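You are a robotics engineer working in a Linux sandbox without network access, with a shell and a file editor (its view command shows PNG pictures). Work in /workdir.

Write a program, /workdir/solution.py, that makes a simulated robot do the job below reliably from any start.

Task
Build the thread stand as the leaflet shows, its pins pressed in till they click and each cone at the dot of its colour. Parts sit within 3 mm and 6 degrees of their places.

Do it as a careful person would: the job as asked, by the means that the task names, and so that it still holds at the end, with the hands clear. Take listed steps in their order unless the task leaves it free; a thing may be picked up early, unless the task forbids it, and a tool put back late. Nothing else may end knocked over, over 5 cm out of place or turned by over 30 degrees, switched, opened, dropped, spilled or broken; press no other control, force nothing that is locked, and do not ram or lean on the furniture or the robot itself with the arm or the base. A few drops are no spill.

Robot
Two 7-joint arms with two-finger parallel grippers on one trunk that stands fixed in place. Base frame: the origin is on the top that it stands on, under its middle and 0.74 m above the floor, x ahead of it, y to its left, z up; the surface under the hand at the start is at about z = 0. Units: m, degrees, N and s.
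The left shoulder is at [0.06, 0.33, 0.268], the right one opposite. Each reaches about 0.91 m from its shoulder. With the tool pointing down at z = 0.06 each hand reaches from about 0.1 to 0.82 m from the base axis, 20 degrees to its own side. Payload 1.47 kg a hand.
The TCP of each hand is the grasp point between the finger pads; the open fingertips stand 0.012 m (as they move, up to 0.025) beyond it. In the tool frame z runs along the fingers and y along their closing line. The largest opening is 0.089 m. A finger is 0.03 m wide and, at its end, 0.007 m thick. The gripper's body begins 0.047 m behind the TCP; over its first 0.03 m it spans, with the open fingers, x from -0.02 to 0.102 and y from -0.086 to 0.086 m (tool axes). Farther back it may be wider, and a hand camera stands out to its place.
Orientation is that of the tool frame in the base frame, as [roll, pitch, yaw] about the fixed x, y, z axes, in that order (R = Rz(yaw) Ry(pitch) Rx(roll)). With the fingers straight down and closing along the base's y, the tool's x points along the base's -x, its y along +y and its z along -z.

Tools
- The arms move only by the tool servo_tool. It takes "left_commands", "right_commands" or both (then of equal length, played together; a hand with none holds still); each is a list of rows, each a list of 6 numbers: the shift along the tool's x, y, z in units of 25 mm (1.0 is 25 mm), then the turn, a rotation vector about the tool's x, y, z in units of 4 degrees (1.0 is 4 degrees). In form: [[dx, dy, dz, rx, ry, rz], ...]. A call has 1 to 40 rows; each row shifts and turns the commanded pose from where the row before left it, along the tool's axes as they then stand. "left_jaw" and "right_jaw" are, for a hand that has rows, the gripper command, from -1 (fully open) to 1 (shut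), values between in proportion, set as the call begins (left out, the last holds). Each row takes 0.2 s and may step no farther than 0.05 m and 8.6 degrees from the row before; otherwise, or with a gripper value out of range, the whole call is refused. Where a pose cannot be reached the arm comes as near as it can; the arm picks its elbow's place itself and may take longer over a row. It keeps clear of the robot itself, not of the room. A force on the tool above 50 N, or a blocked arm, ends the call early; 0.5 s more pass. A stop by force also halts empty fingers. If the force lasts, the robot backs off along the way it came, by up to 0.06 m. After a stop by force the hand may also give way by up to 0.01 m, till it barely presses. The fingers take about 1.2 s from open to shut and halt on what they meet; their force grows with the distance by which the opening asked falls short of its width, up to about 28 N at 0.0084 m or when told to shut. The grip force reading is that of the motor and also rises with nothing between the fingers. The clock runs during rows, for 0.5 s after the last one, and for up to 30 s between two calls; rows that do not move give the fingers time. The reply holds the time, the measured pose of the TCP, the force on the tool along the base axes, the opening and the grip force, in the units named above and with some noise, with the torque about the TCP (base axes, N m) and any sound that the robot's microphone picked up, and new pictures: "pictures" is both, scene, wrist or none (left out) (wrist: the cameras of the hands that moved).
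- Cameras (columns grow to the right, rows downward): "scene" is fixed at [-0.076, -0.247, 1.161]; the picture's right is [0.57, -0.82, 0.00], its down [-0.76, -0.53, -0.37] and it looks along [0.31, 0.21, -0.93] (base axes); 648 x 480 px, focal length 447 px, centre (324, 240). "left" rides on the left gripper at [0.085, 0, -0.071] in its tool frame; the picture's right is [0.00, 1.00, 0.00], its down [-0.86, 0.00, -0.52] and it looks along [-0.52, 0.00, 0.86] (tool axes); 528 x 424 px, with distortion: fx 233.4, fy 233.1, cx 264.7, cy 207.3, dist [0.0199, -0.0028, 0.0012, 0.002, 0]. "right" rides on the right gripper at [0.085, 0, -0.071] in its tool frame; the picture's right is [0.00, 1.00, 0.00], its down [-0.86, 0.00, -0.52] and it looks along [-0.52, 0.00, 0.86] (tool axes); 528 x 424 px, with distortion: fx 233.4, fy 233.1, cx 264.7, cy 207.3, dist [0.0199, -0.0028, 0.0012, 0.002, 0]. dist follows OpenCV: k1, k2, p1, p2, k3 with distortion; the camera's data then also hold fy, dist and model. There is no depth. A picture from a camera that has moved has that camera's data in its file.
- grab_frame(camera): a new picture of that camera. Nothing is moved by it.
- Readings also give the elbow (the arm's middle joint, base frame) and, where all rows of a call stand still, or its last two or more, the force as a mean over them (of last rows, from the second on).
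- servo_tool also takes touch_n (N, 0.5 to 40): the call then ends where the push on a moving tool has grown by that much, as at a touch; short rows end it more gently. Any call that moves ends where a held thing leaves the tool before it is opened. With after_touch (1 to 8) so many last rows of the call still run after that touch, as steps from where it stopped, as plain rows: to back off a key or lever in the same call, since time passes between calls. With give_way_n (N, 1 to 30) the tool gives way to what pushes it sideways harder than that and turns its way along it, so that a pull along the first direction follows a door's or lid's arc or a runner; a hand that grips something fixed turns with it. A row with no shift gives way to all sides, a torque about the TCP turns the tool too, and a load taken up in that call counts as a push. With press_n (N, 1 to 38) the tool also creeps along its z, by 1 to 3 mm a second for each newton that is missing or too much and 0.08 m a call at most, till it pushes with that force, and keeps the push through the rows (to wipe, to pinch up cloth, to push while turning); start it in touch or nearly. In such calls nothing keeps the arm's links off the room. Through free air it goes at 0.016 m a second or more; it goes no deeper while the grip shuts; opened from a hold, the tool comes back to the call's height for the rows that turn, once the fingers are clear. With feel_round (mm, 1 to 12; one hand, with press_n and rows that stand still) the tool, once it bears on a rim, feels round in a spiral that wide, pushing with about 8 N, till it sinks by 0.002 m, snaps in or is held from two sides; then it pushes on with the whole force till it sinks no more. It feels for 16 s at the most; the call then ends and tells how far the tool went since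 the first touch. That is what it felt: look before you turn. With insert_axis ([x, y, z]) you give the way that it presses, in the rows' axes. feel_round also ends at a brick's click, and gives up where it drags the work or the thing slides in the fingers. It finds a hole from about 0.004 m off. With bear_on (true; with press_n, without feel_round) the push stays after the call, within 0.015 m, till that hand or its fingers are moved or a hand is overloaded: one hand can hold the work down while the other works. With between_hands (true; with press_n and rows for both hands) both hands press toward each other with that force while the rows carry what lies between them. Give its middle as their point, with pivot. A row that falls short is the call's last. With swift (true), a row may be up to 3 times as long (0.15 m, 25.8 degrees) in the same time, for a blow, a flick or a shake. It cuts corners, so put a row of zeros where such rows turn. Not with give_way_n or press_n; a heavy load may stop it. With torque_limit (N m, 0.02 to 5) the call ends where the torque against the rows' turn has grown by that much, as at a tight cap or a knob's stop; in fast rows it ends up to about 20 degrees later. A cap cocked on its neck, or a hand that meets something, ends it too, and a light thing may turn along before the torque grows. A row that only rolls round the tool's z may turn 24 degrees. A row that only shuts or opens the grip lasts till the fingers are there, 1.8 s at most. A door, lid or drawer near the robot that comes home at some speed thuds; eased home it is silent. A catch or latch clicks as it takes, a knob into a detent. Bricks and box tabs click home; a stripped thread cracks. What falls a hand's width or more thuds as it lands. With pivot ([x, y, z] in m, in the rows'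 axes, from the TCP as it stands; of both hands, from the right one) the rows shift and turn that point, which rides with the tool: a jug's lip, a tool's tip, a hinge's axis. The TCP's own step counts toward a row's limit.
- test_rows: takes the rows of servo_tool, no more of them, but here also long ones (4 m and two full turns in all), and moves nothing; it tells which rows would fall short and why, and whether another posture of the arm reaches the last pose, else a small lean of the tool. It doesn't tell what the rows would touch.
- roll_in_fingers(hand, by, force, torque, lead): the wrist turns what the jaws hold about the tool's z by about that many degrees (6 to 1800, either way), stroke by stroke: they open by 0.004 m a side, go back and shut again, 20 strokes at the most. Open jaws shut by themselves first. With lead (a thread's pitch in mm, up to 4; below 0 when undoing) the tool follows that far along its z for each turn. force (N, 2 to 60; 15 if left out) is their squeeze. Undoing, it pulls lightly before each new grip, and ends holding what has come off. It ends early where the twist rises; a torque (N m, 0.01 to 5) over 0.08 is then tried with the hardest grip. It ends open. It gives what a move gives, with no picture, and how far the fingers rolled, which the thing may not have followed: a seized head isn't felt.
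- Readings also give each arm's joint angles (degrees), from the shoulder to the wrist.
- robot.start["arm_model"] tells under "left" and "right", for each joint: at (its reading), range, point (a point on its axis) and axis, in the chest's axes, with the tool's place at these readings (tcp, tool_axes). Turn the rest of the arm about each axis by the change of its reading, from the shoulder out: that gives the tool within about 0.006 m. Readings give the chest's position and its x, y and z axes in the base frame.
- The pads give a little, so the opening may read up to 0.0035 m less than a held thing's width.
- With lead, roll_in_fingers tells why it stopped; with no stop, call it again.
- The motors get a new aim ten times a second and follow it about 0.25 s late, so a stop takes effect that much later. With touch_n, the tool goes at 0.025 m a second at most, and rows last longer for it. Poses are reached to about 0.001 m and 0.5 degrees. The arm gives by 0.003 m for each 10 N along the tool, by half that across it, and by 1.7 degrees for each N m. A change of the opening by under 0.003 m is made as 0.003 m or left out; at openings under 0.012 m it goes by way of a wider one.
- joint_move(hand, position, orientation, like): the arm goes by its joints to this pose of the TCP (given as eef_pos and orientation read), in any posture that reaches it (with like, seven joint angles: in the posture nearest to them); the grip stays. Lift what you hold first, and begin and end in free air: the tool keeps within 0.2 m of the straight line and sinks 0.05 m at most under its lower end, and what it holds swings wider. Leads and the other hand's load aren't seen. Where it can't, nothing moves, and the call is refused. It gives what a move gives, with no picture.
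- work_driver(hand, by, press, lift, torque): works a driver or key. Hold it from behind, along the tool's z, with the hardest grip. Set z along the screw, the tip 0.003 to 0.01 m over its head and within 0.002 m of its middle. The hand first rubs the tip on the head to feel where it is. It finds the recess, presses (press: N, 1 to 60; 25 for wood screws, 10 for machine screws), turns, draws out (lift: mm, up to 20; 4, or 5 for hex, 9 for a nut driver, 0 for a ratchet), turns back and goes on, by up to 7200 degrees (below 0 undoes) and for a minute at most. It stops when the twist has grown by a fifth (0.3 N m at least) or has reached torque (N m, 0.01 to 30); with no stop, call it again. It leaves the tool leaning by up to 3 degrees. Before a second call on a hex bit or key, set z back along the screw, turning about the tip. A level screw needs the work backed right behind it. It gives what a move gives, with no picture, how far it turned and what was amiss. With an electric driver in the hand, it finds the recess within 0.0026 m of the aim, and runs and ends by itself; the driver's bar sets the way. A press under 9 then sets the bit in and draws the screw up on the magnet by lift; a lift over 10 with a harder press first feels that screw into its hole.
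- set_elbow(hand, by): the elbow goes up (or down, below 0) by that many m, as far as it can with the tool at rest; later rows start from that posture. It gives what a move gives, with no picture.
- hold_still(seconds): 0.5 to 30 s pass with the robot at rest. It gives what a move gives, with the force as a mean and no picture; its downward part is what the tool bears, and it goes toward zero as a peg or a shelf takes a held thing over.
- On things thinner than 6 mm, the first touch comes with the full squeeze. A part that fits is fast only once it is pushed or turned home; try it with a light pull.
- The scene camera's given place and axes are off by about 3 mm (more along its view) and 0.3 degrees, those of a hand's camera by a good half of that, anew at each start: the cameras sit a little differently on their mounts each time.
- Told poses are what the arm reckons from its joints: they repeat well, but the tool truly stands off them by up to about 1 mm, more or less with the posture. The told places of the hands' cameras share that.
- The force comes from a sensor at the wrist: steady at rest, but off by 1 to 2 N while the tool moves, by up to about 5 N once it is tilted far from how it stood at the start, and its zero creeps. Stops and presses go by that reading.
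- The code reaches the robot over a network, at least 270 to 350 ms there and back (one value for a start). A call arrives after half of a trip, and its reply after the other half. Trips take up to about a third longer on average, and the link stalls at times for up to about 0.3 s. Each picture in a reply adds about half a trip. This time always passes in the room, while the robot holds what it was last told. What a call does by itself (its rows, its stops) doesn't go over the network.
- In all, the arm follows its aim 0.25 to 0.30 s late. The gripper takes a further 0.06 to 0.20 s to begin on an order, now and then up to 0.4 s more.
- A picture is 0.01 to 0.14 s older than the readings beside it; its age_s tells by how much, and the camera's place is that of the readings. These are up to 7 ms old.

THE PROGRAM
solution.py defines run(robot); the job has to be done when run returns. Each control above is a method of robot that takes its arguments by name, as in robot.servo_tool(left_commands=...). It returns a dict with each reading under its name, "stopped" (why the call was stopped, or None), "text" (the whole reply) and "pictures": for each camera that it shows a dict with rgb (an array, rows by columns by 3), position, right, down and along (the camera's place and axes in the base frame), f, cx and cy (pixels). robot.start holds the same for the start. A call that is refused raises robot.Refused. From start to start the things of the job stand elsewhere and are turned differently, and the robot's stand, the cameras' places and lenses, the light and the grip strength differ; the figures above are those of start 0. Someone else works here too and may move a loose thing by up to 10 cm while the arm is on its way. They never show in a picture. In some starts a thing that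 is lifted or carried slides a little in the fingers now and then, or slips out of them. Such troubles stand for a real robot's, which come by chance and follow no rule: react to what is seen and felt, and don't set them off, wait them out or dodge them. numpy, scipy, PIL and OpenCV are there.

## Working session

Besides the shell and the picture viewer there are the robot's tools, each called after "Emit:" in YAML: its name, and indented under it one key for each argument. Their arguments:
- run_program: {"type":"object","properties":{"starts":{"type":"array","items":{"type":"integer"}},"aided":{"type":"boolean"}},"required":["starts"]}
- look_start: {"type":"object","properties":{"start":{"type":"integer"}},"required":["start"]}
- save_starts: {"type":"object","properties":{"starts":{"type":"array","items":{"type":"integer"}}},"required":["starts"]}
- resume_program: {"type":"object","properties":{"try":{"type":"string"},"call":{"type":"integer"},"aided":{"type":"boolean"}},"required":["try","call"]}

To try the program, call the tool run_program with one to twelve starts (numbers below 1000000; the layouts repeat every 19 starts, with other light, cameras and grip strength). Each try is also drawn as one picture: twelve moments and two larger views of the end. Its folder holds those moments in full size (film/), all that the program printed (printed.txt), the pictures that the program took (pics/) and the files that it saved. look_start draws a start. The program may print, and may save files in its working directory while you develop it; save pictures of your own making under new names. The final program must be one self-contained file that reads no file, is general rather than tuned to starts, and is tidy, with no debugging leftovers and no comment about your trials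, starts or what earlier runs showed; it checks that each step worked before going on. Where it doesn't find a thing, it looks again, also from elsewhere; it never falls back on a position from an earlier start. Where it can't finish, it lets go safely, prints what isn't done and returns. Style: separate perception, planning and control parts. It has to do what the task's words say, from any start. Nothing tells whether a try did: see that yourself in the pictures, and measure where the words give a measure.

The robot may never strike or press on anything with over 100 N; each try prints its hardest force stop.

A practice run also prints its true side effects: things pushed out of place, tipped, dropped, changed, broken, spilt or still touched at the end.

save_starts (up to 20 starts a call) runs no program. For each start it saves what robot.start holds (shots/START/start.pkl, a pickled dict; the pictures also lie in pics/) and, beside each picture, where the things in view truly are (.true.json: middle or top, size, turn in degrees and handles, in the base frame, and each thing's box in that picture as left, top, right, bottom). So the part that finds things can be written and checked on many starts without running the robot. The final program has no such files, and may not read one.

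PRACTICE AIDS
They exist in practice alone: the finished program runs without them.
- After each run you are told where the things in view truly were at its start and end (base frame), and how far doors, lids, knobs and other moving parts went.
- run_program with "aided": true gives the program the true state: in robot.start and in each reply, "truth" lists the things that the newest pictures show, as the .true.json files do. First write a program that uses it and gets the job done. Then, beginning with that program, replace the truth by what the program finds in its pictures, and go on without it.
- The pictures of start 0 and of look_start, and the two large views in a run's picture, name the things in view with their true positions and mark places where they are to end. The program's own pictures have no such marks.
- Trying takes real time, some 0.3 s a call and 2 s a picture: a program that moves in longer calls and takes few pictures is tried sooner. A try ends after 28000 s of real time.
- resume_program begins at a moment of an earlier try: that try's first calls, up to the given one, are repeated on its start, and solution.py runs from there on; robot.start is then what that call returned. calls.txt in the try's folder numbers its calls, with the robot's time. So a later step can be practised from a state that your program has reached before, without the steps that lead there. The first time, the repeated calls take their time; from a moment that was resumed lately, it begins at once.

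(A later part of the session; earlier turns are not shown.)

```bash
cd /workdir/dev; cat p3a_view.py p3b_parts.py
```

```text
# =====================================================================================
# Perception: pictures, outlines and their fit
# =====================================================================================


class View:
    """One picture with the camera that took it; `spheres` is the robot, which hides a part of it."""

    def __init__(self, picture, spheres, mount=None, tint=1.0):
        axes = np.column_stack([picture["right"], picture["down"], picture["along"]])
        u, _, vt = np.linalg.svd(axes)
        self.told = Pose(picture["position"], u @ vt)
        self.pose = self.told @ (mount or Pose())
        self.tint = tint
        self.focal = vec(picture["f"], picture.get("fy", picture["f"]))
        self.centre = vec(picture["cx"], picture["cy"])
        self.dist = np.array(picture.get("dist", np.zeros(5)), float)
        self.rgb = cv2.GaussianBlur(np.asarray(picture["rgb"], np.float32), (0, 0), 0.6)
        self.height, self.width = self.rgb.shape[:2]
        self.hidden_beyond = self._depth_of(spheres)
        self.clear = cv2.erode(np.isinf(self.hidden_beyond).astype(np.uint8), np.ones((5, 5)), borderValue=0)

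    def _depth_of(self, spheres):
        depths = (spheres[:, :3] - self.pose.p) @ self.pose.axis
        order = [k for k in np.argsort(-depths) if depths[k] > 1.5 * spheres[k, 3]]
        centres, radii = spheres[order, None, :3], spheres[order, 3]
        sight = unit(centres - self.pose.p)
        side = unit(np.cross(sight, self.pose.R[:, 1]))
        turn = np.linspace(0, 2 * np.pi, 12, endpoint=False)[:, None]
        rims = centres + (radii[:, None, None] + 0.002) * (np.cos(turn) * side + np.sin(turn) * np.cross(sight, side))
        image = np.full((self.height, self.width), np.inf, np.float32)
        for outline, depth in zip(self.project(rims), depths[order] - radii):
            if outline.min() > -900:
                cv2.fillConvexPoly(image, outline.round().astype(np.int32), float(depth))
        return image

    def moved(self, motion):
        """The view as it bears on a thing that has since made this motion."""
        view = copy.copy(self)
        view.pose = motion @ self.pose
        return view

    def project(self, points, pose=None):
        pose = pose or self.pose
        local = (np.asarray(points) - pose.p) @ pose.R
        depth = np.maximum(local[..., 2], 1e-4)
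        x, y = local[..., 0] / depth, local[..., 1] / depth
        k1, k2, p1, p2, k3 = self.dist
        r2 = np.minimum(x * x + y * y, 4.0)
        gain = 1 + r2 * (k1 + r2 * (k2 + r2 * k3))
        uv = np.stack([x * gain + 2 * p1 * x * y + p2 * (r2 + 2 * x * x),
                       y * gain + 2 * p2 * x * y + p1 * (r2 + 2 * y * y)], -1) * self.focal + self.centre
        return np.where((r2 < 4.0)[..., None], uv, -1000.0)

    def shows(self, points, uv=None, border=3):
        """Which points lie in the picture and are not hidden by the own hand."""
        uv = self.project(points) if uv is None else uv
        inside = ((uv > border) & (uv < vec(self.width, self.height) - 1 - border)).all(-1)
        column = np.clip(uv[..., 0], 0, self.width - 1).astype(np.intp)
        row = np.clip(uv[..., 1], 0, self.height - 1).astype(np.intp)
        return inside & ((points - self.pose.p) @ self.pose.axis < self.hidden_beyond[row, column])

    def colours(self, uv):
        grid = np.asarray(uv, np.float32).reshape(-1, uv.shape[-2], 2)
        out = cv2.remap(self.rgb, grid[..., 0], grid[..., 1], cv2.INTER_CUBIC, borderMode=cv2.BORDER_REPLICATE)
        return out.reshape(uv.shape[:-1] + (3,))


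ANY = vec(0, 0, 0)
BRIGHT = vec(1, 1, 1) / np.sqrt(3)
DARK = -BRIGHT
WARM = vec(1, 0, -1) / np.sqrt(2)


@dataclass
class Outline:
    """Sample points on the edges of a part, in the part's frame.

    A point with a `radius` lies on the axis of a round body and stands for one of its two flanks.
    Other points are seen when one of their two `faces` is; `tone` is how the inner side differs."""
    point: np.ndarray
    along: np.ndarray
    outward: np.ndarray
    faces: np.ndarray
    radius: np.ndarray
    taper: np.ndarray
    tone: np.ndarray

    def _columns(self):
        return [self.point, self.along, self.outward, self.faces, self.radius, self.taper, self.tone]

    def __add__(self, other):
        return Outline(*[np.concatenate(pair) for pair in zip(self._columns(), other._columns())])

    def __getitem__(self, chosen):
        return Outline(*[column[chosen] for column in self._columns()])

    def __len__(self):
        return len(self.point)

    def moved(self, pose):
        turned = [column @ pose.R.T for column in (self.along, self.outward, self.faces)]
        return Outline(pose @ self.point, *turned, self.radius, self.taper, self.tone)

    def seen_from(self, eye):
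        """(points, tangents, outward directions, visibility) for eyes [..., 3] in the part's frame."""
        sight = np.asarray(eye)[..., None, :] - self.point
        towards = unit(sight)
        facing = np.maximum((towards * self.faces[:, 0]).sum(-1), (towards * self.faces[:, 1]).sum(-1)) > 0.08
        is_flank = self.radius != 0
        if not is_flank.any():
            return [np.broadcast_to(a, sight.shape) for a in (self.point, self.along, self.outward)] + [facing]
        height = (sight * self.along).sum(-1)
        radial = sight - height[..., None] * self.along
        cosine = (np.abs(self.radius) - self.taper * height) / np.maximum(np.linalg.norm(radial, axis=-1), 1e-9)
        sine = np.sign(self.radius) * np.sqrt(np.maximum(1 - cosine ** 2, 0))
        radial = unit(radial)
        normal = cosine[..., None] * radial + sine[..., None] * np.cross(self.along, radial)
        return (self.point + np.abs(self.radius)[:, None] * normal, self.along - self.taper[:, None] * normal,
                np.where(is_flank[:, None], normal, self.outward), np.where(is_flank, np.abs(cosine) < 0.85, facing))


def _outline(point, along, outward, face_a, face_b, tone, radius=0.0, taper=0.0):
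    point, along, outward, face_a, face_b, tone = np.broadcast_arrays(point, along, outward, face_a, face_b, tone)
    count = len(point)
    return Outline(point, along, outward, np.stack([face_a, face_b], 1), np.zeros(count) + radius,
                   np.zeros(count) + taper, tone)


def ring(radius, z, count, tone=ANY, face=1, wall=None, at=(0, 0)):
    """A circle on a face that looks up (1) or down (-1); with `wall`, also seen with a wall of that taper."""
    turn = (np.arange(count) + 0.5) * 2 * np.pi / count
    out = np.column_stack([np.cos(turn), np.sin(turn), np.zeros(count)])
    side = face * EZ if wall is None else unit(out + wall * EZ)
    return _outline(vec(*at, z) + radius * out, np.cross(EZ, out), out, face * EZ, side, tone)


def disc_edge(radius, thickness, count, tone, is_hole=False):
    """Where a flat disc, or the hole through it, stands against what lies behind."""
    top, bottom = ring(radius, thickness, count, tone), ring(radius, 0, count, tone)
    wall = (-1 if is_hole else 1) * top.outward[:, None].repeat(2, 1)
    top.faces, bottom.faces = unit(0.1 * EZ - wall), wall
    return top + bottom


def flanks(low, high, count, tone=ANY):
    """Both flanks of a round body about z, from (radius, z) low to (radius, z) high."""
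    share = np.tile((np.arange(count) + 0.5) / count, 2)
    radius = (low[0] + share * (high[0] - low[0])) * np.repeat([1, -1], count)
    points = np.outer(low[1] + share * (high[1] - low[1]), EZ)
    return _outline(points, EZ, EX, EZ, EZ, tone, radius, (low[0] - high[0]) / (high[1] - low[1]))


def crease(a, b, count, face_a, face_b, tone=ANY, outward=None):
    share = ((np.arange(count) + 0.5) / count)[:, None]
    a, b = vec(*a), vec(*b)
    outward = face_a + face_b if outward is None else outward
    return _outline(a + share * (b - a), unit(b - a), outward, face_a, face_b, tone)


def box_edges(low, high, counts, tone=ANY):
    """The twelve edges of a box, with counts[k] points on those along axis k."""
    corners, parts = np.array([low, high], float), []
    for k in range(3):
        i, j = (k + 1) % 3, (k + 2) % 3
        for si, sj in itertools.product((0, 1), repeat=2):
            ends = corners.copy()
            ends[:, i], ends[:, j] = corners[si, i], corners[sj, j]
            if counts[k]:
                parts.append(crease(*ends, counts[k], (2 * si - 1) * np.eye(3)[i], (2 * sj - 1) * np.eye(3)[j], tone))
    return sum(parts[1:], parts[0])


def hidden_by(solids, eye, points, slack=0.002):
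    """Which points have one of the solids between them and the eye."""
    hidden = np.zeros(len(points), bool)
    sight = eye - points
    length = np.linalg.norm(sight, axis=1)
    sight = sight / length[:, None]
    for solid in solids:
        gone = np.clip(((solid.pose.p - points) * sight).sum(1) - norm(solid.half), 0.004, length)
        active = np.flatnonzero(np.linalg.norm(np.cross(solid.pose.p - points, sight), axis=1) < norm(solid.half))
        for _ in range(14):
            if not len(active):
                break
            distance = solid.distance(points[active] + gone[active, None] * sight[active])
            hidden[active[distance < slack]] = True
            gone[active] += distance
            active = active[(distance >= slack) & (gone[active] < length[active])]
    return hidden


def behind_spheres(spheres, eye, points):
    """Which points have one of the spheres between them and the eye."""
    sight, centres = (eye - points)[:, None], spheres[:, :3] - points[:, None]
    share = np.clip((centres * sight).sum(-1) / (sight ** 2).sum(-1), 0, 1)
    return (np.linalg.norm(centres - share[..., None] * sight, axis=-1) < spheres[:, 3]).any(1)


@dataclass
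class Matches:
    """Outline points of a part and where their edges were found in one view."""
    view: View
    points: np.ndarray
    normals: np.ndarray
    found: np.ndarray
    weights: np.ndarray

    def misses(self, pose, camera=None):
        return ((self.view.project(pose @ self.points, camera) - self.found) * self.normals).sum(1)


def match_edges(view, outline, pose, reach, screens=()):
    """Looks across each visible outline point, up to `reach` pixels, for the picture's edge."""
    points, along, outward, visible = outline.seen_from(pose.inv() @ view.pose.p)
    world = pose @ points
    visible = visible & view.shows(world)
    if screens and visible.any():
        visible[visible] = ~hidden_by(screens, view.pose.p, world[visible])
    if not visible.any():
        return None
    points, along, outward, tone = points[visible], along[visible], outward[visible], outline.tone[visible]
    uv = view.project(world[visible])
    tangent = unit(view.project(pose @ (points + 5e-4 * along)) - uv)
    normal = tangent[:, ::-1] * vec(1, -1)
    normal *= np.where(((view.project(pose @ (points + 5e-4 * outward)) - uv) * normal).sum(1) < 0, -1, 1)[:, None]
    steps = np.arange(-np.ceil(reach) - 1.5, np.ceil(reach) + 1.6, 0.5)
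    line = uv[:, None] + steps[:, None] * normal[:, None]
    colour = np.mean([view.colours(line + shift * tangent[:, None]) for shift in (-1.0, 0.0, 1.0)], 0)
    fall = (colour[:, :-2] - colour[:, 2:]) / (colour.mean((1, 2))[:, None, None] + 25)
    steps = steps[1:-1]
    strength = np.where(tone.any(1)[:, None], (fall * tone[:, None]).sum(-1), np.linalg.norm(fall, axis=-1))
    before, here, after = strength[:, :-2], strength[:, 1:-1], strength[:, 2:]
    rank = np.where((here >= before) & (here > after), here * np.exp(-(steps[1:-1] / reach) ** 2), 0)
    rows, best = np.arange(len(uv)), rank.argmax(1)
    a, b, c = before[rows, best], here[rows, best], after[rows, best]
    offset = steps[1:-1][best] + 0.25 * np.clip((a - c) / np.minimum(a - 2 * b + c, -1e-9), -1, 1)
    weights = np.where(rank[rows, best] > 0, np.clip((b - 0.012) / 0.05, 0, 1), 0)
    return Matches(view, points, normal, uv + offset[:, None] * normal, weights)


@dataclass
class Fit:
    """A fitted pose, how many outline points were in view, and the share of them that found its edge."""
    pose: Pose
    seen: int = 0
    support: float = 0.0


def nudged(pose, change, frame=None):
    """A pose shifted by change[:3] and turned by change[3:], about the origin and axes of `frame`."""
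    frame = frame or Pose(pose.p)
    return frame @ Pose(change[:3], rot_of(change[3:])) @ frame.inv() @ pose


def solve_robustly(misses, weights, change, play, tolerance):
    """Gauss-Newton steps on misses(change) in pixels, with `play` as the prior spread of each term."""
    free = np.flatnonzero(play > 0)
    for _ in range(3):
        miss = misses(change)
        slope = np.column_stack([(misses(change + 1e-5 * np.eye(len(change))[k]) - miss) / 1e-5 for k in free])
        trust = weights / (1 + (miss / tolerance) ** 2) ** 2 / 0.5 ** 2
        normal = slope.T @ (slope * trust[:, None]) + np.diag(play[free] ** -2.0)
        change = change.copy()
        change[free] -= np.linalg.solve(normal, slope.T @ (trust * miss) + change[free] / play[free] ** 2)
    return change


def agreement(misses, weights):
    return float(np.mean(weights * np.exp(-0.5 * (misses / 0.8) ** 2)))


def fit_outline(views, outline, pose, play, frame, reaches, screens=()):
    """Fits a part's pose to the views; `play` is its prior spread in shift and turn (see nudged)."""
    change = np.zeros(6)
    for reach in reaches:
        current = nudged(pose, change, frame)
        sets = [m for m in (match_edges(view, outline, current, reach, screens) for view in views) if m]
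        if not sets:
            return Fit(pose)
        weights = np.concatenate([m.weights for m in sets])

        def misses(c):
            moved = nudged(pose, c, frame)
            return np.concatenate([m.misses(moved) for m in sets])

        change = solve_robustly(misses, weights, change, play, 0.6 * reach)
    return Fit(nudged(pose, change, frame), len(weights), agreement(misses(change), weights))


def fit_mount(views, outline, pose):
    """How a hand's camera sits off its told place, from several views of one resting part.

    Returns the camera's offset and the part's fit."""
    play = vec(0.01, 0.01, 0.001, 0, 0, 0.03, 0.002, 0.002, 0.003, 0.003, 0.003, 0.003)
    change = np.zeros(12)
    for reach in (7, 5, 3, 2, 1.5):
        for view in views:
            view.pose = view.told @ nudged(Pose(), change[6:])
        sets = [m for m in (match_edges(view, outline, nudged(pose, change[:6]), reach) for view in views) if m]
        if not sets:
            return Pose(), Fit(pose)
        weights = np.concatenate([m.weights for m in sets])

        def misses(c):
            moved, mount = nudged(pose, c[:6]), nudged(Pose(), c[6:])
            return np.concatenate([m.misses(moved, m.view.told @ mount) for m in sets])

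        change = solve_robustly(misses, weights, change, play, 0.6 * reach)
    return nudged(Pose(), change[6:]), Fit(nudged(pose, change[:6]), len(weights), agreement(misses(change), weights))


# =====================================================================================
# Perception: the parts and the boards that they come on
# =====================================================================================

STATIONS = (-0.135, -0.055, 0.055, 0.135)
DOT_Y, PLATE_TOP, BOSS_TOP, SOCKET_TOP, BOARD_TOP = -0.048, 0.017, 0.029, 0.047, 0.009


def joined(outlines):
    outlines = list(outlines)
    return sum(outlines[1:], outlines[0])


def rim(low, high, z, counts, tone=ANY, face=1):
    """The four edges of a level rectangle."""
    (x0, y0), (x1, y1), up = low, high, face * EZ
    return joined([crease((x0, y0, z), (x1, y0, z), counts[0], up, up, tone, -EY),
                   crease((x0, y1, z), (x1, y1, z), counts[0], up, up, tone, EY),
                   crease((x0, y0, z), (x0, y1, z), counts[1], up, up, tone, -EX),
                   crease((x1, y0, z), (x1, y1, z), counts[1], up, up, tone, EX)])


def on_its_side(height, middle, slope=0.0):
    """Rest of a part whose axis lies along -x, its point at `middle` being `height` over the top."""
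    return Pose((0, 0, height), rot_y(-np.pi / 2 - slope)) @ Pose((0, 0, -middle))


@dataclass(eq=False)
class Kind:
    """A kind of thing. Its frame lies in the middle of its foot, with z up as it is built in."""
    name: str
    outline: Outline
    solids: list
    rests: dict
    height: float = 0.0
    is_round: bool = False
    hull: np.ndarray = None
    cell: float = 0.0015

    @property
    def radius(self):
        return max(norm(s.half[:2]) if not s.corner else s.corner for s in self.solids)


PIN = Kind(
    "spool pin",
    flanks((0.0045, 0.012), (0.0045, 0.095), 16) + flanks((0.0026, 0.0), (0.0026, 0.008), 3)
    + ring(0.0027, 0.097, 6) + ring(0.0024, 0.0, 8, face=-1, wall=0) + ring(0.0043, 0.012, 10, face=-1, wall=0),
    [drum(0.0045, 0, 0.097)], {"lying": on_its_side(0.0045, 0.0485)}, 0.097, True,
    beads((0, 0, 0.004), (0, 0, 0.093), 0.005, 0.008))

PAD = Kind(
    "felt pad",
    disc_edge(0.0279, 0.008, 32, DARK) + disc_edge(0.0085, 0.008, 12, BRIGHT, is_hole=True),
    [drum(0.027, 0, 0.008)], {"standing": Pose()}, 0.008, True,
    np.array([(0.022 * np.cos(a), 0.022 * np.sin(a), 0.004, 0.006) for a in np.arange(16) * np.pi / 8]))

HOLDER = Kind(
    "cone holder",
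    ring(0.0143, 0.04, 20, BRIGHT) + ring(0.0048, 0.04, 12, DARK) + flanks((0.0185, 0.002), (0.0146, 0.038), 5)
    + ring(0.0187, 0.0, 20, face=-1, wall=0.1),
    [drum(0.0195, 0, 0.02), drum(0.0172, 0.02, 0.04)],
    {"standing": Pose(), "lying": on_its_side(0.016, 0.02, 0.105), "upside down": Pose((0, 0, 0.04), FLIP)},
    0.04, True, np.array([(0, 0, 0.012, 0.0215), (0, 0, 0.028, 0.018)]))

CONE = Kind(
    "cone",
    ring(0.011, 0.11, 16, wall=0) + ring(0.0072, 0.11, 14, DARK) + ring(0.0188, 0.099, 20, wall=0.1)
    + flanks((0.0272, 0.014), (0.019, 0.097), 12) + ring(0.0255, 0.0, 20, face=-1, wall=0.1),
    [drum(0.028, 0, 0.035), drum(0.0255, 0.035, 0.068), drum(0.0222, 0.068, 0.1), drum(0.0115, 0.1, 0.11)],
    {"standing": Pose(), "lying": on_its_side(0.0225, 0.055, 0.095)}, 0.11, True,
    np.array([(0, 0, z, 0.0295 - 0.1 * z) for z in (0.018, 0.036, 0.054, 0.072, 0.092)]
             + [(0.02 * np.cos(a), 0.02 * np.sin(a), 0.006, 0.008) for a in np.arange(10) * np.pi / 5]))

THREAD = joined(ring(0.0286 - 0.099 * z, z, 10, face=0, wall=0.1) for z in (0.03, 0.055, 0.08))

MAST = Kind(
    "mast", box_edges((-0.004, -0.008, 0), (0.004, 0.008, 0.2), (2, 3, 14)),
    [block((-0.004, -0.008, 0), (0.004, 0.008, 0.2))],
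    {"lying": on_its_side(0.004, 0.1), "on edge": on_its_side(0.008, 0.1) @ Pose(R=rot_z(np.pi / 2))},
    0.2, False, beads((0, 0, 0.008), (0, 0, 0.192), 0.009, 0.01), 0.002)

GUIDE = Kind(
    "guide",
    box_edges((-0.148, -0.0125, 0.018), (0.148, 0.0125, 0.026), (16, 3, 0))
    + joined(ring(0.0052, 0.0265, 8, WARM, at=(x, 0)) for x in STATIONS)
    + rim((-0.0085, -0.0125), (0.0085, 0.0125), 0, (2, 3), face=-1)
    + rim((-0.0048, -0.0088), (0.0048, 0.0088), 0, (2, 3), face=-1),
    [block((-0.148, -0.0125, 0.018), (0.148, 0.0125, 0.027)), block((-0.0085, -0.0125, 0), (0.0085, 0.0125, 0.018))],
    {"standing": Pose(), "upside down": Pose((0, 0, 0.0265), FLIP),
     "on edge": Pose((0, 0.013, 0.0125), rot_x(np.pi / 2))}, 0.026, False,
    np.vstack([beads((-0.142, y, 0.022), (0.142, y, 0.022), 0.008, 0.014) for y in (-0.006, 0.006)]
              + [beads((0, -0.004, 0.009), (0, 0.004, 0.009), 0.011)]), 0.003)

DOT_EDGES = joined(ring(0.011, PLATE_TOP, 24, DARK, at=(x, DOT_Y)) for x in STATIONS)
BOSS_HOLES = joined(ring(0.00407, BOSS_TOP, 10, DARK, at=(x, 0)) for x in STATIONS)
PLATE_COLOUR = np.float32([1.0, 0.98, 0.89])
PLATE_FACE = joined(ring(0.015, PLATE_TOP, 6, at=(x, 0.03)) for x in STATIONS)
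DOTS = [ring(0.005, PLATE_TOP, 8, at=(x, DOT_Y)) for x in STATIONS]
BASE = Kind(
    "base", DOT_EDGES + rim((-0.1725, -0.066), (0.1725, 0.054), PLATE_TOP, (16, 6), BRIGHT),
    [block((-0.1725, -0.066, 0), (0.1725, 0.054, PLATE_TOP)), block((-0.0085, -0.0125, 0), (0.0085, 0.0125, SOCKET_TOP))]
    + [drum(0.007, 0, BOSS_TOP, (x, 0)) for x in STATIONS], {"standing": Pose()}, cell=0.004)

BOARD_EDGES = rim((-0.16, -0.135), (0.16, 0.135), BOARD_TOP, (20, 16), WARM)
BOARD_SLAB = block((-0.16, -0.135, 0), (0.16, 0.135, BOARD_TOP))
PIN_BOARD = Kind(
    "pin board", BOARD_EDGES + rim((0.12, -0.1175), (0.15, 0.1175), 0.038, (2, 14)),
    [BOARD_SLAB, block((0.12, -0.1175, 0), (0.15, 0.1175, 0.038))], {"standing": Pose()}, cell=0.004)
CONE_BOARD = Kind(
    "cone board", BOARD_EDGES + rim((0.11, 0.0055), (0.14, 0.0345), 0.038, (2, 2)),
    [BOARD_SLAB, block((0.11, 0.005, 0), (0.14, 0.035, 0.04))]
    + [block((x - 0.006, -0.123, 0), (x + 0.006, -0.079, 0.03)) for x in (-0.075, 0.075)],
    {"standing": Pose()}, cell=0.004)
SLOTS = {PIN: (PIN_BOARD, [Pose((0.135, y, BOARD_TOP)) for y in (-0.1005, -0.0335, 0.0335, 0.1005)]),
         MAST: (CONE_BOARD, [Pose((0.125, 0.02, BOARD_TOP), rot_z(np.pi / 2))])}
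NEEDED = {PIN: 4, PAD: 4, HOLDER: 4, CONE: 4, MAST: 1, GUIDE: 1}

TABLE = block((-2, -2, -1), (2, 2, 0))
AROUND_PIN_BOARD = [
    block((-2, 0.3, -1), (2, 2, 2)),  # side wall
    block((0.435, -2, -1), (2, 2, 2)),  # front wall
    Solid(Pose((0.295, 0.045, 0.125), rot_y(0.55)), vec(0.02, 0.22, 0.165)),  # leaflet
    block((0.185, -0.465, 0), (0.435, -0.165, 0.11))]  # tub
HEAD_POST = ([drum(0.05, 0, 0.09, (0.003, 0)), block((-0.13, -0.031, 0.088), (0.076, 0.031, 0.118)),
              Solid(Pose((-0.0925, 0, 0.425), rot_y(-0.291)), vec(0.03, 0.03, 0.34), 0.03),
              drum(0.11, 0.69, 0.91, (-0.16, 0))])
UNKNOWN_ROOM = [block((-2, -2, -1), (-0.3, 2, 2)), block((-2, -2, -1), (-0.14, 2, 0.25)),
                block((-2, -2, -1), (0, -0.7, 2)), block((-2, -2, -1), (2, -0.92, 2)), block((-2, -2, 0.95), (2, 2, 2))]
COLUMNS = [drum(0.064, 0, 0.02, SHOULDER[hand][:2]) for hand in HANDS]


def rest_match(kind, rest, pose):
    """How nearly a pose has the same side up as a rest: 1 if just so."""
    up, wanted = pose.R[2], kind.rests[rest].R[2]
    if kind.is_round:
        return up[2] * wanted[2] + norm(up[:2]) * norm(wanted[:2])
    return up[2] * wanted[2] + np.abs(up[:2]) @ np.abs(wanted[:2])


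@dataclass(eq=False)
class Thing:
    """A thing as it was last seen."""
    kind: Kind
    pose: Pose
    rest: str = "standing"
    support: float = 0.0
    seen: int = 0
    hue: float = None

    @property
    def middle(self):
        return self.pose @ vec(0, 0, self.kind.height / 2)

    @property
    def solids(self):
        return [solid.moved(self.pose) for solid in self.kind.solids]

    def placed(self, frame):
        return replace(self, pose=frame @ self.pose)
```

```bash
cd /workdir/dev; cat p4b_grips.py; cat trace.py x2.py; cat tr.sh mk.sh; cat dbg.py
```

```text
# =====================================================================================
# Planning: the building steps, grips and strokes
# =====================================================================================

CEILING = 0.145  # nothing but the mast and the guide on it reaches this height
STEEPEST = 62  # degrees between the tool and straight down
MEETING_POINTS = (vec(0.36, 0, 0.27), vec(0.3, 0.05, 0.36), vec(0.4, -0.05, 0.42))


@dataclass
class Step:
    """One part's place on the base: its foot's height when seated, and when it first meets what it goes on.

    A part with a `drop` is let go that far above its seat."""
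    kind: Kind
    x: float
    seat: float
    mouth: float
    hue: float = None
    drop: float = 0.0

    @property
    def depth(self):
        return self.mouth - self.seat - self.drop

    @property
    def is_tight(self):
        return self.kind in (PIN, MAST, GUIDE)

    def pose(self, turn=0.0):
        return Pose((self.x, 0, self.seat), rot_z(turn))

    def __str__(self):
        return self.kind.name + (f" {STATIONS.index(self.x) + 1}" if self.x in STATIONS else "")


def building_steps(dot_hues):
    """The leaflet's order. A pad is let go where the palm stops it, and slides down the rest of its pin."""
    return ([Step(PIN, x, 0.017, BOSS_TOP) for x in STATIONS]
            + [Step(PAD, x, 0.017, 0.114, drop=0.03) for x in STATIONS]
            + [Step(HOLDER, x, 0.029, 0.114) for x in STATIONS]
            + [Step(CONE, x, 0.025, 0.114, hue) for x, hue in zip(STATIONS, dot_hues)]
            + [Step(MAST, 0, 0.017, SOCKET_TOP), Step(GUIDE, 0, 0.201, 0.217)])


@dataclass(eq=False)
class Hold:
    """A place where the finger pads may take a part, in the part's frame; a final one serves to build it in."""
    point: tuple
    width: float
    across: np.ndarray = None
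    cost: float = 0.0
    is_final: bool = True


HOLDS = {
    PIN: [Hold((0, 0, 0.052), 0.009), Hold((0, 0, 0.075), 0.009, cost=1)]
         + [Hold((0, 0, z), 0.009, is_final=False) for z in (0.016, 0.032)],
    PAD: [Hold((0, 0, 0.004), 0.054)],
    HOLDER: [Hold((0, 0, 0.029), 0.033), Hold((0, 0, 0.02), 0.034, cost=1)],
    CONE: [Hold((0, 0, 0.082), 0.042), Hold((0, 0, 0.066), 0.046, cost=1), Hold((0, 0, 0.035), 0.052, is_final=False)],
    MAST: [Hold((0, 0, 0.158), 0.008, EX), Hold((0, 0, 0.158), 0.016, EY, 1)]
          + [Hold((0, 0, z), width, across, cost, False)
             for z, cost in ((0.1, 0), (0.05, 1)) for width, across in ((0.008, EX), (0.016, EY))],
    GUIDE: [Hold((0, 0, 0.024), 0.025, EY)]
           + [Hold((side * x, 0, 0.022), width, across, cost, False) for side in (-1, 1)
              for x, cost in ((0.045, 0), (0.09, 2)) for width, across in ((0.025, EY), (0.008, EZ))]}


@dataclass
class Grip:
    """The tool's pose in a part's frame."""
    hold: Hold
    pose: Pose

    @property
    def opening(self):
        return min(self.hold.width + 0.018, FULL_OPENING)

    @property
    def lean(self):
        """Degrees between the tool and straight down while the part is built in."""
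        return angle_between(self.pose.axis, -EZ)

    @property
    def is_final(self):
        return self.hold.is_final and self.lean < 55

    @property
    def spheres(self):
        return moved_spheres(self.pose, hand_spheres(self.opening))


def grips_on(thing, level=-1.0):
    """The grips that come at a thing from above and keep the fingertips off the level that it rests on."""
    up = thing.pose.R[2]
    for hold in HOLDS[thing.kind]:
        if hold.across is not None:
            closings = [hold.across, -hold.across]
        elif abs(up[2]) > 0.7:
            closings = list(rot_z(np.radians(np.arange(0, 360, 20))) @ thing.pose.R[0] * vec(1, 1, 0))
        else:
            closings = [np.cross(up, EZ), np.cross(EZ, up)]
        for closing in map(unit, closings):
            straight = -EZ if abs(closing[2]) < 0.5 else EY
            for angle in np.radians(np.arange(-180, 180, 15)):
                approach = rot_of(angle * closing) @ straight
                if angle_between(approach, -up) <= STEEPEST and abs(closing @ up) < 0.4:
                    pose = _tool_on(hold, np.column_stack([np.cross(closing, approach), closing, approach]),
                                    up, (thing.pose @ vec(*hold.point))[2] - level)
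                    if pose:
                        yield Grip(hold, pose)


def _tool_on(hold, axes, up, height):
    """Puts the hold in the middle of the pads, or as much nearer to their lowest corner as the level asks."""
    tip, (slant, _, down) = fingertip(hold.width), up @ axes
    for aside in (0.0, 0.008):
        beyond = max(0.012, tip + (0.0015 + (0.015 - aside) * abs(slant) - height) / -down)
        if beyond < tip - 0.002:
            return Pose(hold.point - axes @ vec(-np.sign(slant) * aside, 0, beyond), axes)
    return None


@functools.lru_cache(maxsize=None)
def final_grips(kind, hold):
    """The grips that serve to build a part in and lie well away from a hold."""
    return [grip for grip in grips_on(Thing(kind, Pose()))
            if grip.is_final and norm(vec(*grip.hold.point) - hold.point) > 0.03]


def takeovers(kind, grip):
    """The final grips, best first, with which the other hand can take a part that is held so."""
    held = grip.spheres
    finals = [other for other in final_grips(kind, grip.hold) if -0.77 < other.pose.axis @ grip.pose.axis < 0.94]
    for other in sorted(finals, key=takeover_cost(grip)):
        if gap_between(other.spheres, held) > 0.009:
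            yield other


def takeover_cost(grip):
    return lambda other: (other.hold.cost + other.lean / 12
                          + max(angle_between(other.pose.axis, grip.pose.axis) - 100, 0) / 8)


def rests_within_reach(kind, grip):
    """(rank, name, pose) of each way to put a part down from a grip with the tool not too flat."""
    closing = grip.pose.R[:, 1]
    rolls = np.arctan2(closing[0], closing[1]) * kind.is_round + vec(0, np.pi)
    for rank, (name, rest) in enumerate(kind.rests.items()):
        for pose in (rest @ Pose(R=rot_z(roll)) for roll in rolls):
            tool = pose @ grip.pose
            if angle_between(tool.axis, -EZ) <= STEEPEST and abs(tool.R[2, 1]) < 0.3:
                yield rank, name, pose


def grip_cost(thing, grip):
    """What a grip costs, with the hand-over or the putting down that it calls for."""
    cost = grip.hold.cost + angle_between(thing.pose.R @ grip.pose.axis, -EZ) / 20
    if grip.is_final:
        return cost + grip.lean / 15
    other = next(takeovers(thing.kind, grip), None)
    if other:
        return cost + 4 + takeover_cost(grip)(other)
    return cost + 10 + 5 * min((rank for rank, _, _ in rests_within_reach(thing.kind, grip)), default=3)


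def pick_stroke(thing, grip, cost=0.0):
    """From high up along the tool's axis to the grip, then straight up."""
    at = thing.pose @ grip.pose
    way = max((CEILING + 0.025 - at.p[2]) / -at.axis[2], 0.085)
    lowest = (thing.pose @ thing.kind.hull[:, :3])[:, 2].min() - 0.01
    return Stroke([at.shifted(-way * at.axis), at, at.raised(max(CEILING - lowest, 0.03))],
                  hand_spheres(grip.opening), cost, grip)


def retreat_from(at):
    """Back along the tool's axis, then up."""
    clear = at.shifted(-0.06 * at.axis)
    return [clear, clear.raised(max(CEILING + 0.03 - clear.p[2], 0.02))]


def put_stroke(goal, grip, rise, cost=0.0):
    """From above down to where the held part stands at `goal`, and away."""
    at = goal @ grip.pose
    return Stroke([at.raised(rise), at, *retreat_from(at)], hand_spheres(grip.opening), cost, grip)


def building_strokes(base, step, grip):
    rise = max(CEILING, step.mouth + 0.04) - step.seat - step.drop
    turns = np.radians(np.arange(0, 360, 20 if step.kind.is_round else 180))
    return [put_stroke((base @ step.pose(turn)).raised(step.drop), grip, rise) for turn in turns]


def resting_strokes(spots, kind, grip):
    """Strokes that put a held part down on one of the spots, at best the way up in which it is built in."""
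    return [put_stroke(Pose(spot + 0.003 * EZ, rot_z(turn)) @ pose, grip, CEILING - spot[2], 5 * rank + 0.5 * order)
            for rank, _, pose in rests_within_reach(kind, grip) for order, spot in enumerate(spots)
            for turn in np.radians(np.arange(0, 360, 30))]


def meeting_strokes(giver, kind, grip):
    """Pairs of strokes, best first, in which the hands stand in a V and pass a part from one to the other."""
    across = -np.sign(SHOULDER[giver][1]) * EY
    for other in itertools.islice(takeovers(kind, grip), 12):
        down, over = unit(grip.pose.axis + other.pose.axis), unit(grip.pose.axis - other.pose.axis)
        in_part = Pose(grip.hold.point, np.column_stack([np.cross(over, down), over, down]))
        for point, turn in itertools.product(MEETING_POINTS, np.radians([0, -35, 35])):
            part = Pose(point, rot_z(turn) @ np.column_stack([np.cross(across, -EZ), across, -EZ])) @ in_part.inv()
            give, take = part @ grip.pose, part @ other.pose
            yield (Stroke([give, give, give.shifted(-0.08 * give.axis)], None, 0.0, grip),
                   Stroke([take.shifted(-0.11 * take.axis), take], hand_spheres(other.opening), 0.0, other))


def viewing_strokes(target, distance, headings, lean, tool, cost=0.0):
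    """Tool poses from which the hand's camera looks at a point."""
    turns = [tool_down(heading, lean) for heading in headings]
    return [Stroke([Pose(target - turn @ (distance * CAMERA_LOOKS + CAMERA_AT), turn)], tool, cost) for turn in turns]


def watching_strokes(target, eye, is_hidden, tool):
    """Tool poses whose camera sees a point from the side, across the line of sight from another `eye`."""
    turns = [(tool_down(heading, lean), lean) for heading in range(0, 360, 30) for lean in (-25, 5, 28, 55)]
    strokes = []
    for side, slope, distance in itertools.product(range(0, 360, 30), (30, 42, 55), (0.26, 0.34)):
        camera = target + distance * rot_z(np.radians(side)) @ rot_y(np.radians(-slope)) @ EX
        parallax = norm(np.cross(unit(camera - target), unit(eye - target)))
        if parallax > 0.5 and not is_hidden(camera):
            for turn, lean in turns:
                sight = turn.T @ unit(target - camera)
                off_centre = angle_between(sight, CAMERA_LOOKS)
                if off_centre < 33 and sight[0] > -0.55:
                    cost = 4 * (1 - parallax) + 8 * (distance - 0.26) + off_centre / 60 + abs(lean) / 80
                    strokes.append(Stroke([Pose(camera - turn @ CAMERA_AT, turn)], tool, cost))
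    return strokes


def parking_strokes(hand, tool, busy):
    """Places above the things and around the own shoulder, at best far from a `busy` point."""
    spots = [SHOULDER[hand] + vec(0.36 * np.cos(a), 0.36 * np.sin(a), 0.12) for a in np.radians(range(-80, 81, 20))]
    return [Stroke([Pose(spot, tool_down(heading))], tool, 10 * max(0.5 - norm((spot - busy)[:2]), 0))
            for spot in spots for heading in range(0, 360, 60)]
np.set_printoptions(suppress=True,linewidth=160,precision=1)
def _wrap(owner,name,show):
    f=getattr(owner,name) if not isinstance(owner,dict) else owner[name]
    def g(*a,**k):
        r=f(*a,**k)
        try:
            m=show(r,*a,**k)
            if m: print('   .',_now(),name,m)
        except Exception as e: print('   . show',name,repr(e))
        return r
    if isinstance(owner,dict): owner[name]=g
    else: setattr(owner,name,g)
_R=[None]
_init=_Rec.__init__
def _i(s,r): _init(s,r); _R[0]=s
_Rec.__init__=_i
def _now(): return f'#{len(_R[0].log)-1}'
def _true(name,p,r=0.04):
    T=[e[2] for e in _R[0].log if isinstance(e[2],dict)][-1].get('truth') or []; T=T.get('things',T) if isinstance(T,dict) else T
    T=[t for t in T if t['name'].endswith(name) and norm(p-t['centre'])<r]
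    return min(T,key=lambda t:norm(p-t['centre'])) if T else None
def _tt(t):
    T=_true(t.kind.name,t.middle); return f" TRUE{(T['centre']-t.middle)*1e3} t{T['tilt']}" if T else ''
def _t(t): return f'{t.kind.name}/{t.rest[:2]} {t.middle*1e3} s{t.support:.2f}/{t.seen}'
_wrap(globals(),'fit_mount',lambda r,v,*a: f'{len(v)} views {r[0].p*1e3} {rotvec_of(r[0].R)*1e3} s{r[1].support:.2f} base {r[1].pose.p*1e3}')
_wrap(Scene,'spot',lambda r,s,v,kind,*a: '; '.join(_t(t) for t in s.loose if t.kind is kind))
_wrap(Scene,'spot_fixture',lambda r,s,v,kind,*a: f'{kind.name} {r and s.fixtures[kind].pose.p*1e3}')
_wrap(Scene,'sight_base',lambda r,s,*a: f'{(s.base.inv()@r.pose.p)*1e3} s{r.support:.2f}/{r.seen}')
_wrap(Scene,'sight_top',lambda r,s,*a: f'{r*1e3}')
_wrap(Scene,'sight_built',lambda r,s,v,t: f'{t.kind.name} {len(v)}v d{(r.middle-t.middle)*1e3} tilt {angle_between(r.pose.axis,EZ):.1f} s{r.support:.2f}/{r.seen}'+_tt(t.placed(s.base)))
_wrap(Arm,'feel_to',lambda r,a,t,f,*x,**k: f'{f}N left {r*1e3:.1f} z {a.pose.p[2]:.4f} F{a.readings[a.hand+"_force"]} w{a.opening}'+' click'*a.heard_click)
_wrap(Arm,'feel_round',lambda r,a,*x: ' | '.join(l[:70] for l in a.readings['text'].splitlines() if 'since' in l or l.startswith(('stopped','heard'))))
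_wrap(Handler,'close_on',lambda r,b,a,t,g: f'{a.hand} w{a.opening} g{a.readings[a.hand+"_grip_force"]} lean {g.lean:.0f} hold {g.hold.point}')
_wrap(Handler,'hand_over',lambda r,b,a: f'{a.hand} {r}')
_wrap(Handler,'put_down',lambda r,b,a: _t(b.scene.loose[-1]))
_wrap(Crew,'post_watcher',lambda r,c,a,p,*x: f'{(r.pose@CAMERA_AT-p)*1e3 if r else None}')
_wrap(Crew,'begin',lambda r,c,a,s,*x: f'{a.hand} cost {s.cost:.1f} q{np.degrees(a.q).round()}')
def _held(r,v,t,fr,*a):
    d=fr.inv()@r.pose@t.pose.inv()@fr
    return f'{t.kind.name} d{d.p*1e3} r{np.degrees(rotvec_of(d.R))} foot{(r.pose.p-t.pose.p)*1e3} s{r.support:.2f}/{r.seen}'+_tt(r)
_wrap(globals(),'refit_held',_held)
_refit=refit
def refit(views,thing,*a,**k):
    import sys
    r=_refit(views,thing,*a,**k); n=sys._getframe(1).f_code.co_name
    if n in ('sight','take','adjust_board','inspect'): print('   .',_now(),n,_t(r),'d',(r.middle-thing.middle)*1e3)
    return r
# ---- fault injection: drops parts on purpose; lying rods come from the truth when CHEAT
CHEAT=True
_rng=np.random.default_rng(int(abs(1e6*_pk.loads(_pk.dumps(0.0)))))
_plan={'n':None}
_take0=Arm._take
def _take(a,reply):
    r=_take0(a,reply)
    if a.held and _plan['n'] is not None and a.pose.p[2]>0.13:
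        _plan['n']-=1
        if _plan['n']<0:
            _plan['n']=None; k={a.hand+'_commands':[[0.]*6]*2}; w=a.opening
            a.robot.servo_tool(**k,**{a.hand+'_jaw':1-2*min(w+.03,.0889)/.0889})
            print('   . INJECT',_now(),a.held.kind.name,a.pose.p*1e3)
            return _take0(a,a.robot.servo_tool(**k,**{a.hand+'_jaw':1-2*min(w+.025,.0889)/.0889}))
    return r
Arm._take=_take
_spot0=Scene.spot
def _spot(s,V,kind,c,rad):
    _spot0(s,V,kind,c,rad)
    T=_R[0].log[-1][2].get('truth') or []; T=T.get('things',T) if isinstance(T,dict) else T
    T=[t for t in T if t['name'].endswith(kind.name) and 'board' not in t['name']]
    if _plan.get('on'): print('   . truth',_now(),[(t['centre'],t['yaw'],t['tilt']) for t in T if t['tilt']>8 or kind not in SLOTS])
    if CHEAT and kind in SLOTS:
        s.loose=[t for t in s.loose if t.kind is not kind or t.rest=='in its slot' and t.support>0]
        for t in T:
            if t['tilt']>60:
                H=[Thing(kind,Pose((*t['centre'][:2],s.level_at(vec(*t['centre']))),rot_z(np.radians(t['yaw']+y)))@kind.rests[r],r) for y in (0,90,180,270) for r in kind.rests]
                F=[_refit(V,h,.001) for h in H]; k=int(np.argmax([f.support for f in F])); print('   . cheat',[round(f.support,2) for f in F]); s.loose.append(replace(F[k],support=.8))
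Scene.spot=_spot
_align0=Builder.align
def _align(b,arm,w,step,seat):
    at,off=_align0(b,arm,w,step,seat)
    if step.kind is PAD and step.x in STATIONS[::2]:
        at=at.shifted(rot_z(_rng.uniform(0,7))@EX*(.0028 if step.x<0 else .0036)); print('   . INJECT pad offset')
    return at,off
Builder.align=_align
def _run(robot):
    global _rng
    _rng=np.random.default_rng(int(1e4*abs(robot.start['right_eef_pos'][1]+robot.start['left_eef_pos'][0])))
    b=Builder(robot); b.survey.take_stock(); _plan['on']=True; dead=[]
    for k,step in enumerate(building_steps(b.scene.dot_hues)):
        if step.x in dead: continue
        _plan['n']=int(_rng.integers(0,3)) if k in (0,2,3,5,8,10,13,16,17) else None
        try: b.carry_out(step)
        except Stuck as e:
            print('FAILED',step,e); dead.append(step.x); b.survey.lost=[]
            for a in b.crew.arms:
                if a.held: b.handler.lay_aside(a)
    b.stand_back()
ATTEMPTS=5
grep -v "sight_base\|begin \|post_watcher\|^  File\|^    \|^Trace\|^$\|^During\|truth #[0-9]* \[\]\| spot \|REFUSED\|<run_path>" /workdir/runs/$1/trace.txt | sed 's/^   \. //; s/spool //g; s/ (stopped in.*//; s/overlocking //' | cut -c1-${2:-130}
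cd /workdir/dev
cat p0_head.py p1_geom.py p2_arm.py p3a_view.py p3b_parts.py p3c_find.py p3d_scene.py p4_plan.py p4b_grips.py p5_control.py p5b_crew.py p6_survey.py p7_job.py > final.py
if [ "$1" = final ]; then cp final.py ../solution.py; else cat final.py dbg.py $1 > ../solution.py; fi
python3 -m pyflakes final.py 2>/dev/null; python3 -c "import final"

# ---------------- dev wrapper ----------------
import pickle as _pk, time as _tm, traceback as _tb
_run=run
class _Rec:
    def __init__(s,r): s._r=r; s.Refused=r.Refused; s.start=r.start; s.log=[('start',{},s._strip(r.start))]; s.t=0
    def _strip(s,r):
        r=dict(r); r['pictures']={k:{a:b for a,b in v.items() if a!='rgb'} for k,v in (r.get('pictures') or {}).items()}; return r
    def __getattr__(s,n):
        def f(**k):
            try: r=getattr(s._r,n)(**k)
            except s.Refused as e:
                s.log.append((n,k,str(e))); print('   REFUSED',n,e); raise
            s.log.append((n,k,s._strip(r))); return r
        return f
def run(robot):
    import io,contextlib
    r=_Rec(robot); t=_tm.process_time(); out=io.StringIO()
    with contextlib.redirect_stdout(out):
        try: _run(r)
        except Exception: print(_tb.format_exc())
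    _pk.dump(r.log,open('log.pkl','wb')); open('trace.txt','w').write(out.getvalue())
    L=[l for l in out.getvalue().splitlines() if not l.startswith('   ') and not l.endswith(': done')]
    print('\n'.join(l[:110] for l in L[-4:]),'cpu',round(_tm.process_time()-t))
```

```bash
cd /workdir/runs; ls | sed 's/_start.*//' | uniq -c | tr '\n' ' '; echo; for d in 01[1-5]_start*; do f=$d/trace.txt; [ -f $f ] || f=$d/printed.txt; n=$(grep -c ": done" $f); echo "$d done=$n $(grep -i "slipped\|not where\|slid too" $f | head -4 | cut -c1-70 | tr '\n' '|')"; done
```

```text
      1 002       1 003       1 004       2 005       1 006       1 007       2 008       2 009      12 010       2 011       1 012      12 013       1 014       6 015       6 016 
011_start17 done=0 
011_start7 done=12 felt pad 3: the felt pad has slipped out of the left hand|
012_start7 done=0 
013_start39 done=18 cone 3: the cone has slipped out of the right hand|
013_start41 done=7 
013_start42 done=3 spool pin 4: the spool pin has slipped out of the left hand|
013_start43 done=7 felt pad 1: the felt pad has slipped out of the left hand|
013_start44 done=3 spool pin 2: the spool pin has slipped out of the left hand|
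013_start46 done=7 
013_start47 done=7 
013_start48 done=16 
013_start49 done=6 
013_start50 done=12 
013_start51 done=18 felt pad 1: a felt pad is not where it was|cone holder 2: a cone holder is not where it was|
013_start55 done=3 spool pin 1: the spool pin has slipped out of the left hand|
014_start8 done=0 
015_start38 done=18 cone holder 2: a cone holder is not where it was|
015_start40 done=4 
015_start43 done=7 felt pad 4: the felt pad has slipped out of the left hand|
015_start44 done=7 felt pad 1: the felt pad has slipped out of the left hand|
015_start48 done=18 cone 1: the cone has slipped out of the right hand|
015_start50 done=18 
```

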